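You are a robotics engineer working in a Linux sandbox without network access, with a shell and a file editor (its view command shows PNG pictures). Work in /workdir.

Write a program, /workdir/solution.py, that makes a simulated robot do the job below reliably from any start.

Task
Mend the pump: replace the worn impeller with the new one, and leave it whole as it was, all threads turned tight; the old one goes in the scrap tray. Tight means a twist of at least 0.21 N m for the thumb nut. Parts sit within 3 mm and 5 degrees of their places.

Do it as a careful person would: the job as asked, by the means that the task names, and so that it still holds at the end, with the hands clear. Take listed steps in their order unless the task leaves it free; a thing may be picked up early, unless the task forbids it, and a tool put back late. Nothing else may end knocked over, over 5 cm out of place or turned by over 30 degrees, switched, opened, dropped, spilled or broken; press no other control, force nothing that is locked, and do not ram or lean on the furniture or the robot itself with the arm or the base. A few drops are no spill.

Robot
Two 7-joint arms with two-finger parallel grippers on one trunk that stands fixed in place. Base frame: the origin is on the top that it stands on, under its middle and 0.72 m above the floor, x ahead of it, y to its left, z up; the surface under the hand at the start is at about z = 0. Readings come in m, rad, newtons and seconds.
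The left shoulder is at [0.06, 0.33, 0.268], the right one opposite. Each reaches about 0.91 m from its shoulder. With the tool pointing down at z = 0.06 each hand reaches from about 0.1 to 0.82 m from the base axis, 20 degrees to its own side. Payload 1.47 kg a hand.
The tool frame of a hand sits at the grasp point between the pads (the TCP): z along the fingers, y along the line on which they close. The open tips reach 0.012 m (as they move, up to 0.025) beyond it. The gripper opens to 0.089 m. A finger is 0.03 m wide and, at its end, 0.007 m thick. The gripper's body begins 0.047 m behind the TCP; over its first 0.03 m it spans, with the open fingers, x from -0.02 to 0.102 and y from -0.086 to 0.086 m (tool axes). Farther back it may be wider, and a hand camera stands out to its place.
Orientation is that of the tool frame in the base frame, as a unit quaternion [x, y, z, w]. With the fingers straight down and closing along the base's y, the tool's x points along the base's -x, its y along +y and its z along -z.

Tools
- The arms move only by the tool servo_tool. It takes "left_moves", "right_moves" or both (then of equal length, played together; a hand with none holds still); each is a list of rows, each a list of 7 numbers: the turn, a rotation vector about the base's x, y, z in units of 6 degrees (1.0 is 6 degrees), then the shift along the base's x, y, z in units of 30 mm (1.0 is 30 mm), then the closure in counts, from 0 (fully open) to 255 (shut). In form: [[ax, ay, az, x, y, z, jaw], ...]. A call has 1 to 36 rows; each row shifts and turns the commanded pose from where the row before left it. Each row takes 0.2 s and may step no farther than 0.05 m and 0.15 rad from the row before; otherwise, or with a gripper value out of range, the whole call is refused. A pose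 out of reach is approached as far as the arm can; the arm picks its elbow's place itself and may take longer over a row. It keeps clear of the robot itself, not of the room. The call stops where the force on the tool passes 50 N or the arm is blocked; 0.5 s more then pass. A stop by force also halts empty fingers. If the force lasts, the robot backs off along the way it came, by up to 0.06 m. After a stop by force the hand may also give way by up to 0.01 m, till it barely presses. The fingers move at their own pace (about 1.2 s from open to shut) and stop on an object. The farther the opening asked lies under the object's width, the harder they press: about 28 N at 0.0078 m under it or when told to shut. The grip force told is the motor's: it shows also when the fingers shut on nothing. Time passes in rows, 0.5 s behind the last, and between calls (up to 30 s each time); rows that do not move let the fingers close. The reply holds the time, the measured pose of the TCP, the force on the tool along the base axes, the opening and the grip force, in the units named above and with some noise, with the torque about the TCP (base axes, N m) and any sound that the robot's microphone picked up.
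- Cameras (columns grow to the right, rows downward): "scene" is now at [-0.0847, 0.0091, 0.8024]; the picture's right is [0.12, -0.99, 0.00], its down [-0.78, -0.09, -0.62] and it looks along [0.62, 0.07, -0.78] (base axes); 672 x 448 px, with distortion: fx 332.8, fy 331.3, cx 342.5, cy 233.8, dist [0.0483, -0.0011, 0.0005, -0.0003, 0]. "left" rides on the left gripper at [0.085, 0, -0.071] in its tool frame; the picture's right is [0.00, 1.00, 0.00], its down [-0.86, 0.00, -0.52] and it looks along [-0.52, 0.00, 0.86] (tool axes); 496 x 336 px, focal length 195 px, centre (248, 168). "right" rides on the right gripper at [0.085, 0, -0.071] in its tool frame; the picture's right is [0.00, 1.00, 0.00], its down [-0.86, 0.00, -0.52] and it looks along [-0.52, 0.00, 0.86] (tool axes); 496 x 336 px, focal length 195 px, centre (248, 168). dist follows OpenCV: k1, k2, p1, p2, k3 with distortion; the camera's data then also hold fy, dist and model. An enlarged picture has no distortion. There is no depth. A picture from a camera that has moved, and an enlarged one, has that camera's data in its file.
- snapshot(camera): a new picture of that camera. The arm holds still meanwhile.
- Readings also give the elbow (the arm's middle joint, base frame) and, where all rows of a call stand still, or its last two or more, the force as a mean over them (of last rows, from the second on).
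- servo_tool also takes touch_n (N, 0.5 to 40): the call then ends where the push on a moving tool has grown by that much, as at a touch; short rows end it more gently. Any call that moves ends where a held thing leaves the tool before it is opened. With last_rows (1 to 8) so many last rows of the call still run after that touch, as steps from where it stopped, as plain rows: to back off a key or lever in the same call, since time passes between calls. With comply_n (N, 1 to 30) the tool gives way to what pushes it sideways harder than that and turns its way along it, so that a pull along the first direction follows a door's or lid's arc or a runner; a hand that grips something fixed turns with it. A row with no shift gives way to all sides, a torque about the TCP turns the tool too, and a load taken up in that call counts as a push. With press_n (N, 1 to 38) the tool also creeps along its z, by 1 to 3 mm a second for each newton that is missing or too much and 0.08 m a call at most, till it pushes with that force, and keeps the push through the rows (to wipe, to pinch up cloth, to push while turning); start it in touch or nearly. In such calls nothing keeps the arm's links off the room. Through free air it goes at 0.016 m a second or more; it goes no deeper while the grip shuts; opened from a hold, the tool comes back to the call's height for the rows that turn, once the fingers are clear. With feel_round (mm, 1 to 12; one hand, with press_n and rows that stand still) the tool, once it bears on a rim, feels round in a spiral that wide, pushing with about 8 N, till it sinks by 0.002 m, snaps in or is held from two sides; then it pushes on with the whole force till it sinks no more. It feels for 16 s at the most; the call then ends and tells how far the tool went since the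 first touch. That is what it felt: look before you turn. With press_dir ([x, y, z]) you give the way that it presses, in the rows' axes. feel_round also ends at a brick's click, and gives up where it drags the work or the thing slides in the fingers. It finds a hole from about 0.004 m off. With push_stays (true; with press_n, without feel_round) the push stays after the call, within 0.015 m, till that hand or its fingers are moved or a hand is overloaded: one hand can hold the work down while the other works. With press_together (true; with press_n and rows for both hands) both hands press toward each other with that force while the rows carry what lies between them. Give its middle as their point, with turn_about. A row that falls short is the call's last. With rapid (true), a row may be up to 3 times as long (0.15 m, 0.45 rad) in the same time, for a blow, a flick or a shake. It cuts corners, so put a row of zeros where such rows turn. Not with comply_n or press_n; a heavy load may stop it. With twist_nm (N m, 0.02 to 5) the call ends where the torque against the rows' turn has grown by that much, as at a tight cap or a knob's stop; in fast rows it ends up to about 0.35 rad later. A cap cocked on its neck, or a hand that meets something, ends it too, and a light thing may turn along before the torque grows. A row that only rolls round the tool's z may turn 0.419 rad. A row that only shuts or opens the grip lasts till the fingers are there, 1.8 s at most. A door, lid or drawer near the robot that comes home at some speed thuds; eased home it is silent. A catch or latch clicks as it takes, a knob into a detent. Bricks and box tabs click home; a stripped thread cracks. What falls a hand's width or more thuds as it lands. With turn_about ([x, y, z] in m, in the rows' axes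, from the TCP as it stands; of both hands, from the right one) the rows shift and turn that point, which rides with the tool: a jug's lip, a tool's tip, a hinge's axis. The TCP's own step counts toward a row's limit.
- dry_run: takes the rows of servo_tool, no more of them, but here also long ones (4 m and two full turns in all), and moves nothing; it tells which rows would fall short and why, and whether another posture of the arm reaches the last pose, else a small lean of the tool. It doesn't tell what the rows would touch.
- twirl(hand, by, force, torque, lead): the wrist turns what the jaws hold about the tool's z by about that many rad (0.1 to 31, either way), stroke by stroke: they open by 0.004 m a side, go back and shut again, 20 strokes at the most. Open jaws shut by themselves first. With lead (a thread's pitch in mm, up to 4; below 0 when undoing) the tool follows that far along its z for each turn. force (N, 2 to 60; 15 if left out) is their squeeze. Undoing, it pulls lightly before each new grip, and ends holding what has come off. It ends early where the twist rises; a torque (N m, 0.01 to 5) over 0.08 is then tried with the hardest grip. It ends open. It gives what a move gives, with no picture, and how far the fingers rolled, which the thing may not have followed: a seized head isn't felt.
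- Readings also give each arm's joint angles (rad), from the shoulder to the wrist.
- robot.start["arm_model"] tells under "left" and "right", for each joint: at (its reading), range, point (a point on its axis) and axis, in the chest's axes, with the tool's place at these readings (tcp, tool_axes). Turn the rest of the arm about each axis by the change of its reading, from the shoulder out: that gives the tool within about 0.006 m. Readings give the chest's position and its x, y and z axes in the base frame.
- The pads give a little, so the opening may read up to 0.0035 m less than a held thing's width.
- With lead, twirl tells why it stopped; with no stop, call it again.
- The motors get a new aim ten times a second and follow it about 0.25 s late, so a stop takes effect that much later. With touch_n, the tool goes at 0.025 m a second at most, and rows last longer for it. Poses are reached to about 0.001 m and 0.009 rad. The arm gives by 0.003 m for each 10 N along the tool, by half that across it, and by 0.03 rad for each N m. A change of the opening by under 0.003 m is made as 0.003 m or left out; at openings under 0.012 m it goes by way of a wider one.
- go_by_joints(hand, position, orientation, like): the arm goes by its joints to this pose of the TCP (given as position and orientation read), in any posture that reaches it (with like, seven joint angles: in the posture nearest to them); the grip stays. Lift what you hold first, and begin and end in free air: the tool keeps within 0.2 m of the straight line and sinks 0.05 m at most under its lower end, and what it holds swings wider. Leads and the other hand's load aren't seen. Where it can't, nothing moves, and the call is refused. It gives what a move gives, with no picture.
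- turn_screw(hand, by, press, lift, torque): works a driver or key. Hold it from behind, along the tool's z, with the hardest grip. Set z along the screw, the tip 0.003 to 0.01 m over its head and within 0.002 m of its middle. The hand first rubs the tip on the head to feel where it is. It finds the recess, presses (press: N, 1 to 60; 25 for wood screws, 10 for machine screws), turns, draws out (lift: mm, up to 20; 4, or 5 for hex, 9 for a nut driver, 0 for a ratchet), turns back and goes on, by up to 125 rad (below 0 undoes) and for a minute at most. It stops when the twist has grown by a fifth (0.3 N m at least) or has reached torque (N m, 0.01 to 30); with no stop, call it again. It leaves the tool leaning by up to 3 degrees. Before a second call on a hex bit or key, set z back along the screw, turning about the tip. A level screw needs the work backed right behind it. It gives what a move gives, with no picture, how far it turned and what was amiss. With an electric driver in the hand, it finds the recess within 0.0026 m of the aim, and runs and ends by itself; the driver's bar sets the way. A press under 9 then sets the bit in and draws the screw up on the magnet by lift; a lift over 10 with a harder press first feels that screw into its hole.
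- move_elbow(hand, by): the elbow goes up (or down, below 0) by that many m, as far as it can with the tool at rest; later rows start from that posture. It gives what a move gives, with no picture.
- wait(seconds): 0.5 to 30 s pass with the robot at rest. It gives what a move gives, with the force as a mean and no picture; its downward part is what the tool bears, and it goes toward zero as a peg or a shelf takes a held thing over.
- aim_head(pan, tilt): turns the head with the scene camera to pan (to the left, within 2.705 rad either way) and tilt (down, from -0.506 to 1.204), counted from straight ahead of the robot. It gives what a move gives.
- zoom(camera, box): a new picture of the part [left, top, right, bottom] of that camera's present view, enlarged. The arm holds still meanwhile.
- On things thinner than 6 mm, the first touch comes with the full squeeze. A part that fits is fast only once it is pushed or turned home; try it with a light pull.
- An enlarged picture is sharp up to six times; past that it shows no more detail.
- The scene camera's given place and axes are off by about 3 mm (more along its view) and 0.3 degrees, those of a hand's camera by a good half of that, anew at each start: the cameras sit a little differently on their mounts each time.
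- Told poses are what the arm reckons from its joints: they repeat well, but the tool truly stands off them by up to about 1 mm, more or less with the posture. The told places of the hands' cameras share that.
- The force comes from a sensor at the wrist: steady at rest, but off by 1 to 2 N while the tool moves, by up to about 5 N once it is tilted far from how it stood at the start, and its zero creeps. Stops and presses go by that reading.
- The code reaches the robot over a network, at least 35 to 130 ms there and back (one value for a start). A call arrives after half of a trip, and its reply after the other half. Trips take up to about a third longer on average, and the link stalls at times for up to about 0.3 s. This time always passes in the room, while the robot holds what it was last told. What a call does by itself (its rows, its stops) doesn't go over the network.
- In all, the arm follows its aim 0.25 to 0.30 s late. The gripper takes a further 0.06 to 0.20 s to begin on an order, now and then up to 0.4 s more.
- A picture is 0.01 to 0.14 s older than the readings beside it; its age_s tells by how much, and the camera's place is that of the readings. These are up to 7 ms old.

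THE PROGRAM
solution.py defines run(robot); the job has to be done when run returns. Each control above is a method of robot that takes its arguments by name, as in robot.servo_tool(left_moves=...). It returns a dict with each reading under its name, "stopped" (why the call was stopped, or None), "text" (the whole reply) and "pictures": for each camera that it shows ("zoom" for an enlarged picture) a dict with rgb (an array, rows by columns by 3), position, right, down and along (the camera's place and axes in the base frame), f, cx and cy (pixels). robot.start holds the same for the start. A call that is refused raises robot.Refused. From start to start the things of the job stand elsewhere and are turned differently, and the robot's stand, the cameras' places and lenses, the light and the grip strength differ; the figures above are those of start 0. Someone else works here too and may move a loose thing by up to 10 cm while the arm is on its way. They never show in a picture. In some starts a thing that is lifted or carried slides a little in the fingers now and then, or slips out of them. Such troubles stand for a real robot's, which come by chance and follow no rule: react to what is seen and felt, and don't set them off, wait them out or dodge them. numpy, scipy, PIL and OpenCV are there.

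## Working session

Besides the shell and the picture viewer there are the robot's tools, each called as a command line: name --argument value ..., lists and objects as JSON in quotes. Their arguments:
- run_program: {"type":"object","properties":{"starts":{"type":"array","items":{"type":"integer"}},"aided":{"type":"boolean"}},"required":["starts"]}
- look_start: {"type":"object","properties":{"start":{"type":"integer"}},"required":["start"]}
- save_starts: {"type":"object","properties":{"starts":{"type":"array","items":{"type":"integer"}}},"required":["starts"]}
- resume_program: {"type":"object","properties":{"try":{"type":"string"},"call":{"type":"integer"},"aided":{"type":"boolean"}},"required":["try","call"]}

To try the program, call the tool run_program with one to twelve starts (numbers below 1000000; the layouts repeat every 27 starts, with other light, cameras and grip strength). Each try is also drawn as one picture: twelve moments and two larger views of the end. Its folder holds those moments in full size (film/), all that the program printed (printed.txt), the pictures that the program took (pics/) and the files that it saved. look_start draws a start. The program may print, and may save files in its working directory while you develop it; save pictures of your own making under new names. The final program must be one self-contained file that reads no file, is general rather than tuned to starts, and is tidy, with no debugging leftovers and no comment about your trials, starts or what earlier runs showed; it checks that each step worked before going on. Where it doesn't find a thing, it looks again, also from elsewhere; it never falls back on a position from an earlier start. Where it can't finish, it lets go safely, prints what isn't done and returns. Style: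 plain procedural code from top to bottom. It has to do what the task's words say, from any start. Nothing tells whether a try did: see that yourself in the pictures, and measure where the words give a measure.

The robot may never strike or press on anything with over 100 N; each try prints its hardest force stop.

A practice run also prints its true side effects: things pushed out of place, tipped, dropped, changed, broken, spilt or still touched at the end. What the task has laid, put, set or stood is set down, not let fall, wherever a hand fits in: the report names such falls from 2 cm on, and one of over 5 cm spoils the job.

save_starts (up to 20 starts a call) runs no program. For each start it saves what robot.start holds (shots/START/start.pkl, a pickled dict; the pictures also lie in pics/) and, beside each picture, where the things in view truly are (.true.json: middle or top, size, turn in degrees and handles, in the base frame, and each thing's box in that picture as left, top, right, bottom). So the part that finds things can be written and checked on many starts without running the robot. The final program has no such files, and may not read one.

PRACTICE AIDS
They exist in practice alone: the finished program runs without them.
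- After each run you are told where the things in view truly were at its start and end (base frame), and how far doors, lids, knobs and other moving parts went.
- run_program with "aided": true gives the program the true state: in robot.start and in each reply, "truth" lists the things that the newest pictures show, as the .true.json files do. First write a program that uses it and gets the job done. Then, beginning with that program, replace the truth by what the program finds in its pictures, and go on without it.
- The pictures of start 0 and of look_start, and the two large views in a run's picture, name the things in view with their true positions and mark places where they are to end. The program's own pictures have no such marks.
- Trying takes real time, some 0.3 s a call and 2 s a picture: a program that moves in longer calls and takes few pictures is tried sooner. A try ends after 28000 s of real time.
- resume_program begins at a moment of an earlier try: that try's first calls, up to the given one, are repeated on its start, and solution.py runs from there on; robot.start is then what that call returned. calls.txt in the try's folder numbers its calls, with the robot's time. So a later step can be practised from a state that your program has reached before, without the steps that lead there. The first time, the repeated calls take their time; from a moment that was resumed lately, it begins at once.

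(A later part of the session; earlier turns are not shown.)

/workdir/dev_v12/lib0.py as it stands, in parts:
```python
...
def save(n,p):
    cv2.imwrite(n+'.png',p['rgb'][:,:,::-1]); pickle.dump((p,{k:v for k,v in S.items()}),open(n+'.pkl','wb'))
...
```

run_program --starts '[891,893,897,899,901,904,906,909,911,913,916,917]'

```text
start 891: the program ran to its end; ended at 854 s after 473 calls; force stops 0; side effects: none; picture: runs/071_start891/film.png
truly, at the start (base frame, m): new impeller middle [0.669, 0.108, 0.02], turned -52.0 degrees; pump cover middle [0.45, 0.06, 0.09], turned 180.0 degrees; thumb nut middle [0.518, 0.06, 0.089], turned 180.0 degrees; thumb nut middle [0.382, 0.06, 0.089], turned 180.0 degrees; worn impeller middle [0.45, 0.06, 0.072], turned 180.0 degrees; scrap top [0.67, -0.06, 0.004], turned 180.0 degrees; leaflet middle [0.646, -0.262, 0.133], turned 180.0 degrees
truly, at the end (base frame, m): new impeller middle [0.45, 0.06, 0.072], turned -50.0 degrees; pump cover middle [0.45, 0.059, 0.09], turned 180.0 degrees; thumb nut middle [0.518, 0.06, 0.089], turned -150.0 degrees; thumb nut middle [0.382, 0.06, 0.089], turned -13.0 degrees; worn impeller middle [0.675, -0.06, 0.024], turned -180.0 degrees; scrap top [0.67, -0.06, 0.004], turned 180.0 degrees
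The pump is mended.

start 893: the program ran to its end; ended at 856 s after 572 calls; force stops 0; side effects: none; picture: runs/071_start893/film.png
truly, at the start (base frame, m): new impeller middle [0.09, 0.17, 0.02], turned 156.0 degrees; pump cover middle [0.24, 0.05, 0.09], turned -90.0 degrees; thumb nut middle [0.24, 0.118, 0.089], turned -90.0 degrees; thumb nut middle [0.24, -0.018, 0.089], turned -90.0 degrees; worn impeller middle [0.24, 0.05, 0.072], turned -90.0 degrees; scrap top [0.297, 0.228, 0.004], turned 166.0 degrees; leaflet middle [0.553, 0.134, 0.133], turned -100.0 degrees; scrap tray middle [0.297, 0.228, 0.018], turned 166.0 degrees
truly, at the end (base frame, m): new impeller middle [0.24, 0.05, 0.072], turned -147.0 degrees; pump cover middle [0.241, 0.05, 0.09], turned -90.0 degrees; thumb nut middle [0.24, 0.118, 0.089], turned -168.0 degrees; thumb nut middle [0.24, -0.018, 0.089], turned 78.0 degrees; worn impeller middle [0.301, 0.23, 0.024], turned -90.0 degrees; scrap top [0.297, 0.228, 0.004], turned 166.0 degrees
The pump is mended.

start 897: the program ran to its end; ended at 933 s after 539 calls; force stops 0; side effects: none; picture: runs/071_start897/film.png
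truly, at the start (base frame, m): new impeller middle [0.703, 0.09, 0.02], turned -43.0 degrees; pump cover middle [0.55, 0.06, 0.09], turned 180.0 degrees; thumb nut middle [0.618, 0.06, 0.089], turned 180.0 degrees; thumb nut middle [0.482, 0.06, 0.089], turned 180.0 degrees; scrap top [0.77, -0.06, 0.004], turned 180.0 degrees; leaflet middle [0.649, -0.278, 0.133], turned -179.0 degrees
truly, at the end (base frame, m): new impeller middle [0.55, 0.06, 0.072], turned -43.0 degrees; pump cover middle [0.551, 0.06, 0.09], turned 180.0 degrees; thumb nut middle [0.618, 0.06, 0.089], turned -42.0 degrees; thumb nut middle [0.482, 0.06, 0.089], turned -4.0 degrees; worn impeller middle [0.776, -0.064, 0.024], turned -165.0 degrees; scrap top [0.77, -0.06, 0.004], turned 180.0 degrees
Setback: the thumb nut slipped out of the fingers
Setback: the fingers missed the pump cover
The pump is mended.

start 899: the program ran to its end; ended at 816 s after 463 calls; force stops 0; side effects: none; picture: runs/071_start899/film.png
truly, at the start (base frame, m): new impeller middle [0.564, 0.085, 0.02], turned 78.0 degrees; pump cover middle [0.45, 0.06, 0.09], turned 180.0 degrees; thumb nut middle [0.518, 0.06, 0.089], turned 180.0 degrees; thumb nut middle [0.382, 0.06, 0.089], turned 180.0 degrees; worn impeller middle [0.45, 0.06, 0.072], turned 180.0 degrees; scrap top [0.67, -0.06, 0.004], turned 180.0 degrees; leaflet middle [0.586, -0.284, 0.133], turned 179.0 degrees; scrap tray middle [0.67, -0.06, 0.018], turned 180.0 degrees
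truly, at the end (base frame, m): new impeller middle [0.45, 0.06, 0.072], turned 78.0 degrees; pump cover middle [0.45, 0.06, 0.09], turned -180.0 degrees; thumb nut middle [0.518, 0.06, 0.089], turned 109.0 degrees; thumb nut middle [0.382, 0.06, 0.089], turned -13.0 degrees; worn impeller middle [0.671, -0.062, 0.024], turned 180.0 degrees; scrap top [0.67, -0.06, 0.004], turned 180.0 degrees
The pump is mended.

start 901: the program ran to its end; ended at 867 s after 487 calls; force stops 0; side effects: none; picture: runs/071_start901/film.png
truly, at the start (base frame, m): new impeller middle [0.752, 0.2, 0.02], turned -113.0 degrees; pump cover middle [0.55, 0.06, 0.09], turned -180.0 degrees; thumb nut middle [0.618, 0.06, 0.089], turned -180.0 degrees; thumb nut middle [0.482, 0.06, 0.089], turned -180.0 degrees; worn impeller middle [0.55, 0.06, 0.072], turned -180.0 degrees; scrap top [0.77, -0.06, 0.004], turned -180.0 degrees; leaflet middle [0.663, -0.273, 0.133], turned 179.0 degrees
truly, at the end (base frame, m): new impeller middle [0.55, 0.06, 0.072], turned -109.0 degrees; pump cover middle [0.551, 0.06, 0.09], turned 180.0 degrees; thumb nut middle [0.618, 0.06, 0.089], turned -159.0 degrees; thumb nut middle [0.482, 0.06, 0.089], turned -5.0 degrees; worn impeller middle [0.772, -0.065, 0.024], turned -165.0 degrees; scrap top [0.77, -0.06, 0.004], turned -180.0 degrees
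Setback: the pump cover slipped out of the fingers
The pump is mended.

start 904: the program ran to its end; ended at 946 s after 576 calls; force stops 0; side effects: none; picture: runs/071_start904/film.png
truly, at the start (base frame, m): new impeller middle [0.064, 0.126, 0.02], turned 90.0 degrees; pump cover middle [0.24, 0.05, 0.09], turned -90.0 degrees; thumb nut middle [0.24, 0.118, 0.089], turned -90.0 degrees; thumb nut middle [0.24, -0.018, 0.089], turned -90.0 degrees; worn impeller middle [0.24, 0.05, 0.072], turned -90.0 degrees; scrap top [0.306, 0.207, 0.004], turned -92.0 degrees; leaflet middle [0.521, 0.112, 0.133], turned -87.0 degrees; scrap tray middle [0.306, 0.207, 0.018], turned -92.0 degrees
truly, at the end (base frame, m): new impeller middle [0.24, 0.05, 0.072], turned 85.0 degrees; pump cover middle [0.239, 0.05, 0.09], turned -90.0 degrees; thumb nut middle [0.24, 0.118, 0.089], turned 108.0 degrees; thumb nut middle [0.24, -0.018, 0.089], turned 74.0 degrees; worn impeller middle [0.305, 0.211, 0.024], turned -90.0 degrees; scrap top [0.306, 0.207, 0.004], turned -92.0 degrees
Setback: the pump cover slipped out of the fingers
The pump is mended.

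start 906: the program ran to its end; ended at 814 s after 461 calls; force stops 0; side effects: none; picture: runs/071_start906/film.png
truly, at the start (base frame, m): new impeller middle [0.603, -0.256, 0.02], turned -64.0 degrees; pump cover middle [0.361, -0.205, 0.09], turned 135.0 degrees; thumb nut middle [0.409, -0.253, 0.089], turned 135.0 degrees; thumb nut middle [0.313, -0.157, 0.089], turned 135.0 degrees; worn impeller middle [0.361, -0.205, 0.072], turned 135.0 degrees; scrap top [0.431, -0.445, 0.004], turned 135.0 degrees; leaflet middle [0.271, -0.59, 0.133], turned 140.0 degrees; scrap tray middle [0.431, -0.445, 0.018], turned 135.0 degrees
truly, at the end (base frame, m): new impeller middle [0.361, -0.205, 0.072], turned -65.0 degrees; pump cover middle [0.361, -0.204, 0.09], turned 135.0 degrees; thumb nut middle [0.409, -0.253, 0.089], turned -54.0 degrees; thumb nut middle [0.313, -0.157, 0.089], turned 7.0 degrees; worn impeller middle [0.436, -0.44, 0.024], turned 135.0 degrees; scrap top [0.431, -0.445, 0.004], turned 135.0 degrees
The pump is mended.

start 909: the program ran to its end; ended at 801 s after 472 calls; force stops 0; side effects: none; picture: runs/071_start909/film.png
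truly, at the start (base frame, m): new impeller middle [0.637, 0.093, 0.02], turned -25.0 degrees; pump cover middle [0.45, 0.06, 0.09], turned 180.0 degrees; thumb nut middle [0.518, 0.06, 0.089], turned 180.0 degrees; thumb nut middle [0.382, 0.06, 0.089], turned 180.0 degrees; worn impeller middle [0.45, 0.06, 0.072], turned 180.0 degrees; scrap top [0.67, -0.06, 0.004], turned 180.0 degrees; leaflet middle [0.637, -0.287, 0.133], turned -178.0 degrees; scrap tray middle [0.67, -0.06, 0.018], turned 180.0 degrees
truly, at the end (base frame, m): new impeller middle [0.45, 0.06, 0.072], turned -28.0 degrees; pump cover middle [0.451, 0.06, 0.09], turned 180.0 degrees; thumb nut middle [0.518, 0.06, 0.089], turned -58.0 degrees; thumb nut middle [0.382, 0.06, 0.089], turned -7.0 degrees; worn impeller middle [0.676, -0.059, 0.024], turned 180.0 degrees; scrap top [0.67, -0.06, 0.004], turned 180.0 degrees
The pump is mended.

start 911: the program ran to its end; ended at 788 s after 480 calls; force stops 0; side effects: none; picture: runs/071_start911/film.png
truly, at the start (base frame, m): new impeller middle [0.096, 0.097, 0.02], turned -85.0 degrees; pump cover middle [0.19, 0.0, 0.09], turned -90.0 degrees; thumb nut middle [0.19, 0.068, 0.089], turned -90.0 degrees; thumb nut middle [0.19, -0.068, 0.089], turned -90.0 degrees; worn impeller middle [0.19, 0.0, 0.072], turned -90.0 degrees; scrap top [0.266, 0.172, 0.004], turned -41.0 degrees; leaflet middle [0.522, 0.169, 0.133], turned -89.0 degrees; scrap tray middle [0.266, 0.172, 0.018], turned -41.0 degrees
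truly, at the end (base frame, m): new impeller middle [0.19, 0.0, 0.072], turned -85.0 degrees; pump cover middle [0.189, 0.0, 0.09], turned -90.0 degrees; thumb nut middle [0.19, 0.068, 0.089], turned -141.0 degrees; thumb nut middle [0.19, -0.068, 0.089], turned 107.0 degrees; worn impeller middle [0.265, 0.176, 0.024], turned -90.0 degrees; scrap top [0.266, 0.172, 0.004], turned -41.0 degrees
The pump is mended.

start 913: the program ran to its end; ended at 837 s after 474 calls; force stops 0; side effects: none; picture: runs/071_start913/film.png
truly, at the start (base frame, m): new impeller middle [0.575, 0.288, 0.02], turned 80.0 degrees; pump cover middle [0.5, 0.06, 0.09], turned 180.0 degrees; thumb nut middle [0.568, 0.06, 0.089], turned 180.0 degrees; thumb nut middle [0.432, 0.06, 0.089], turned 180.0 degrees; scrap top [0.687, 0.021, 0.004], turned 42.0 degrees; leaflet middle [0.695, -0.259, 0.133], turned -176.0 degrees; scrap tray middle [0.687, 0.021, 0.018], turned 42.0 degrees
truly, at the end (base frame, m): new impeller middle [0.5, 0.059, 0.072], turned 79.0 degrees; pump cover middle [0.5, 0.059, 0.09], turned 180.0 degrees; thumb nut middle [0.568, 0.06, 0.089], turned -156.0 degrees; thumb nut middle [0.432, 0.06, 0.089], turned -4.0 degrees; worn impeller middle [0.689, 0.02, 0.024], turned -166.0 degrees; scrap top [0.687, 0.021, 0.004], turned 42.0 degrees
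The pump is mended.

start 916: the program ran to its end; ended at 1173 s after 644 calls; force stops 0; side effects: none; picture: runs/071_start916/film.png
truly, at the start (base frame, m): new impeller middle [0.481, 0.227, 0.02], turned -94.0 degrees; pump cover middle [0.5, 0.06, 0.09], turned 180.0 degrees; thumb nut middle [0.568, 0.06, 0.089], turned 180.0 degrees; thumb nut middle [0.432, 0.06, 0.089], turned 180.0 degrees; scrap top [0.72, -0.06, 0.004], turned 180.0 degrees; leaflet middle [0.592, -0.288, 0.133], turned -179.0 degrees
truly, at the end (base frame, m): pump cover middle [0.5, 0.059, 0.09], turned 180.0 degrees; thumb nut middle [0.568, 0.06, 0.089], turned 37.0 degrees; thumb nut middle [0.432, 0.06, 0.089], turned -19.0 degrees; worn impeller middle [0.725, -0.064, 0.024], turned -167.0 degrees; scrap top [0.72, -0.06, 0.004], turned 180.0 degrees
Setback: the thumb nut slipped out of the fingers
Setback: the thumb nut slipped out of the fingers
The pump is mended.

start 917: the program ran to its end; ended at 817 s after 464 calls; force stops 0; side effects: none; picture: runs/071_start917/film.png
truly, at the start (base frame, m): new impeller middle [0.502, 0.228, 0.02], turned 25.0 degrees; pump cover middle [0.45, 0.06, 0.09], turned 180.0 degrees; thumb nut middle [0.518, 0.06, 0.089], turned 180.0 degrees; thumb nut middle [0.382, 0.06, 0.089], turned 180.0 degrees; worn impeller middle [0.45, 0.06, 0.072], turned 180.0 degrees; scrap top [0.67, -0.06, 0.004], turned 180.0 degrees; leaflet middle [0.576, -0.291, 0.133], turned 178.0 degrees
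truly, at the end (base frame, m): pump cover middle [0.45, 0.06, 0.09], turned -180.0 degrees; thumb nut middle [0.518, 0.06, 0.089], turned -148.0 degrees; thumb nut middle [0.382, 0.06, 0.089], turned -8.0 degrees; worn impeller middle [0.675, -0.061, 0.024], turned -180.0 degrees; scrap top [0.67, -0.06, 0.004], turned 180.0 degrees
The pump is mended.
```

```bash
cd /workdir && md5sum solution.py dev_v11/solution_final_068.py && ls runs/071_start916 runs/071_start917 && for s in 916 917; do echo == $s; ls runs/071_start$s/pics | grep png | tail -22 | tr '\n' ' '; echo; done; tail -5 runs/071_start916/calls.txt | cut -c1-300
```

```text
e5efe7dada95009ef2ea97a6b328bbe5  solution.py
e5efe7dada95009ef2ea97a6b328bbe5  dev_v11/solution_final_068.py
runs/071_start916:
calls.txt
film
film.png
pics
printed.txt
solution.py

runs/071_start917:
calls.txt
film
film.png
pics
printed.txt
solution.py
== 916
359_left.png 363_zoom.png 368_zoom.png 372_zoom.png 395_zoom.png 420_zoom.png 438_left.png 441_left.png 448_zoom.png 449_left.png 455_zoom.png 471_zoom.png 481_zoom.png 487_zoom.png 501_zoom.png 512_zoom.png 518_zoom.png 534_zoom.png 607_zoom.png 614_zoom.png 632_zoom.png 693_zoom.png 
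== 917
054_zoom.png 059_zoom.png 064_zoom.png 071_zoom.png 150_zoom.png 224_zoom.png 248_zoom.png 265_left.png 273_zoom.png 274_left.png 279_zoom.png 294_zoom.png 303_zoom.png 309_zoom.png 324_zoom.png 332_zoom.png 337_zoom.png 354_zoom.png 416_zoom.png 422_zoom.png 440_zoom.png 507_zoom.png 
640 1164.2 s dry_run
641 1165.2 s servo_tool
642 1165.3 s dry_run
643 1167.4 s servo_tool
644 1173.3 s servo_tool
```

View /workdir/runs/071_start916/film.png

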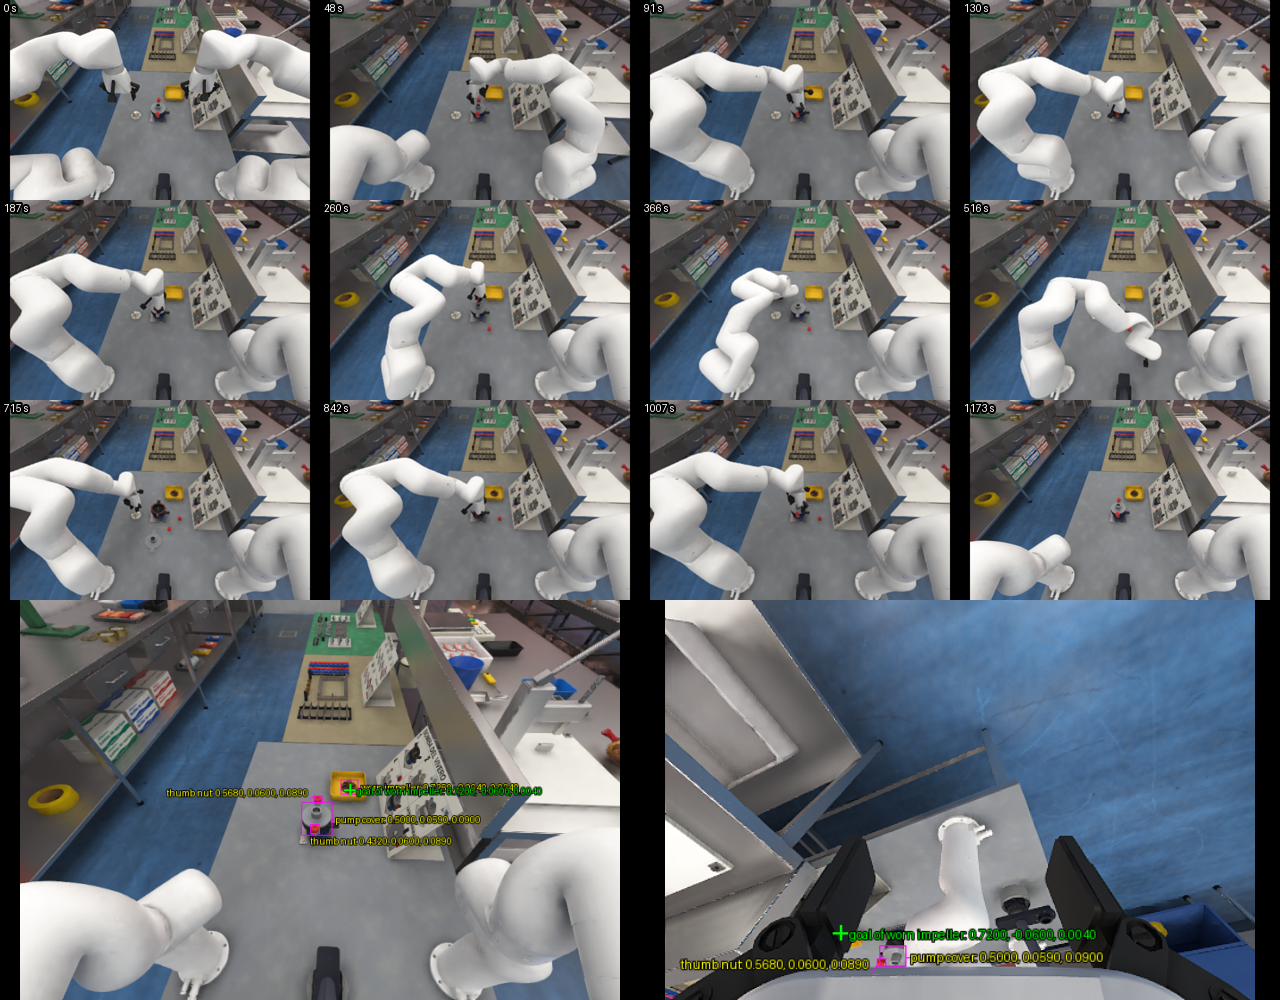

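View /workdir/runs/071_start917/film.png

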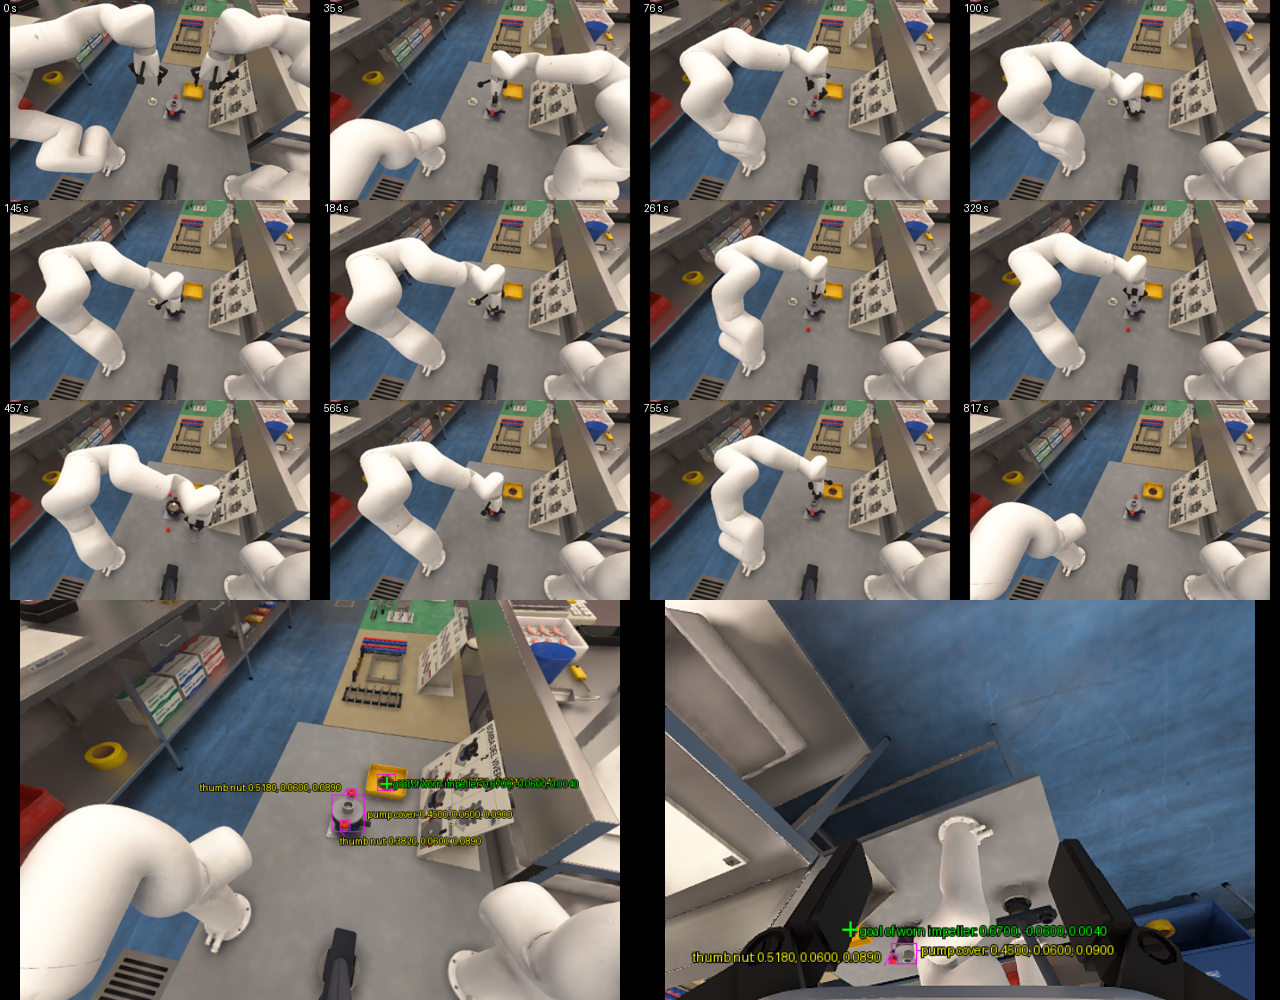

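```bash
cd /workdir && python3 - <<'E'
from PIL import Image, ImageDraw
rows=[("916",["471","481","487","512","693"]),("917",["294","303","309","332","507"])]
W,H=380,258
im=Image.new("RGB",(W*5,H*2))
for r,(s,ns) in enumerate(rows):
    for c,n in enumerate(ns):
        p=Image.open(f"runs/071_start{s}/pics/{n}_zoom.png").convert("RGB").resize((W,H))
        ImageDraw.Draw(p).text((4,4),f"{s} {n}",fill=(255,255,0))
        im.paste(p,(c*W,r*H))
im.save("dev/check_071.png")
E
for d in runs/071_start*; do echo "$d twirls: $(grep -c twirl $d/calls.txt) same file: $(cmp -s $d/solution.py solution.py && echo yes)"; done
echo; for d in runs/068_start* runs/071_start*; do grep -H Setback $d/printed.txt; done
```

```text
runs/071_start891 twirls: 4 same file: yes
runs/071_start893 twirls: 4 same file: yes
runs/071_start897 twirls: 4 same file: yes
runs/071_start899 twirls: 4 same file: yes
runs/071_start901 twirls: 5 same file: yes
runs/071_start904 twirls: 5 same file: yes
runs/071_start906 twirls: 4 same file: yes
runs/071_start909 twirls: 4 same file: yes
runs/071_start911 twirls: 4 same file: yes
runs/071_start913 twirls: 4 same file: yes
runs/071_start916 twirls: 6 same file: yes
runs/071_start917 twirls: 5 same file: yes

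runs/068_start838/printed.txt:Setback: the fingers missed the thumb nut
runs/068_start842/printed.txt:Setback: the thumb nut slipped out of the fingers
runs/068_start842/printed.txt:Setback: the fingers missed the thumb nut
runs/068_start842/printed.txt:Setback: the thumb nut slipped out of the fingers
runs/068_start844/printed.txt:Setback: the new impeller slipped out of the fingers
runs/068_start844/printed.txt:Setback: the new impeller found no firm footing
runs/068_start844/printed.txt:Setback: the pump cover slipped out of the fingers
runs/068_start851/printed.txt:Setback: the fingers missed the new impeller
runs/068_start853/printed.txt:Setback: the thumb nut slipped out of the fingers
runs/068_start853/printed.txt:Setback: the fingers missed the thumb nut
runs/068_start853/printed.txt:Setback: the thumb nut slipped out of the fingers
runs/068_start856/printed.txt:Setback: the left camera's views of the pump do not agree
runs/068_start856/printed.txt:Setback: the left camera's views of the pump do not agree
runs/068_start856/printed.txt:Setback: the left camera's views of the pump do not agree
runs/071_start897/printed.txt:Setback: the thumb nut slipped out of the fingers
runs/071_start897/printed.txt:Setback: the fingers missed the pump cover
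runs/071_start901/printed.txt:Setback: the pump cover slipped out of the fingers
runs/071_start904/printed.txt:Setback: the pump cover slipped out of the fingers
runs/071_start916/printed.txt:Setback: the thumb nut slipped out of the fingers
runs/071_start916/printed.txt:Setback: the thumb nut slipped out of the fingers
```

View /workdir/dev/check_071.png

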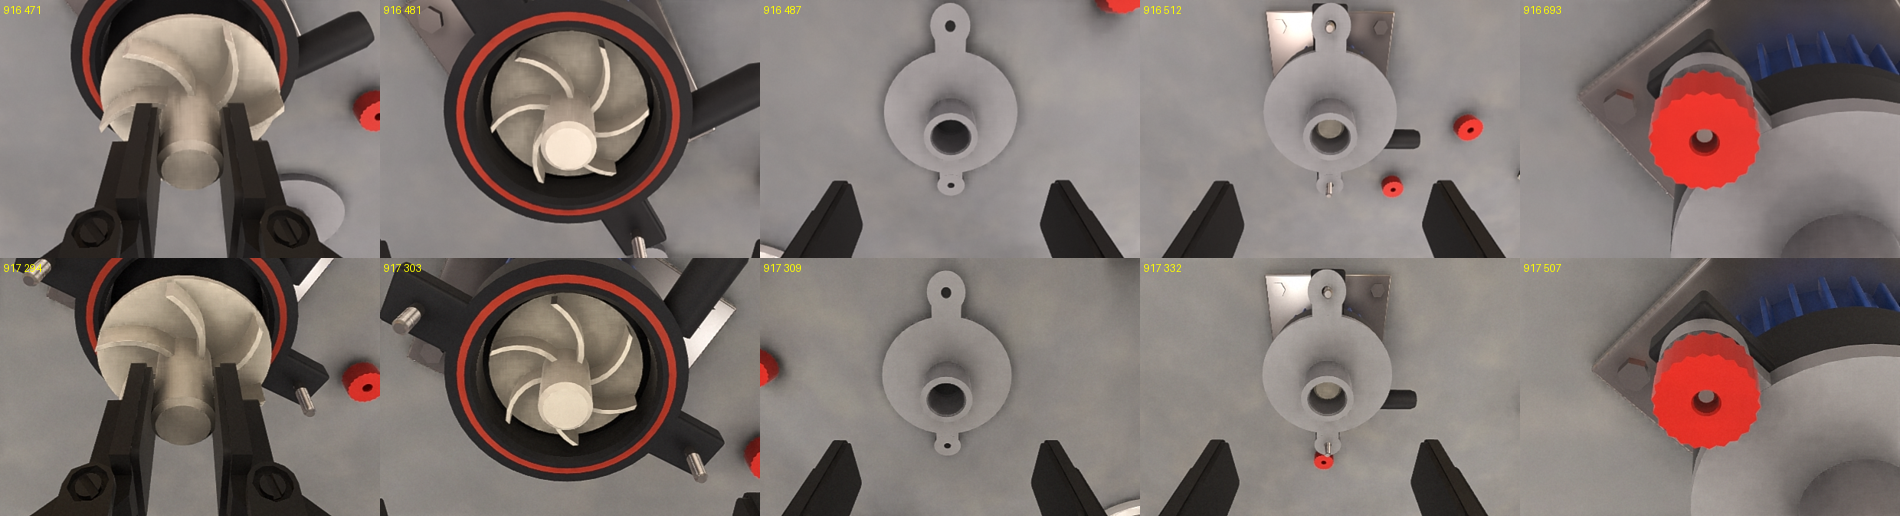

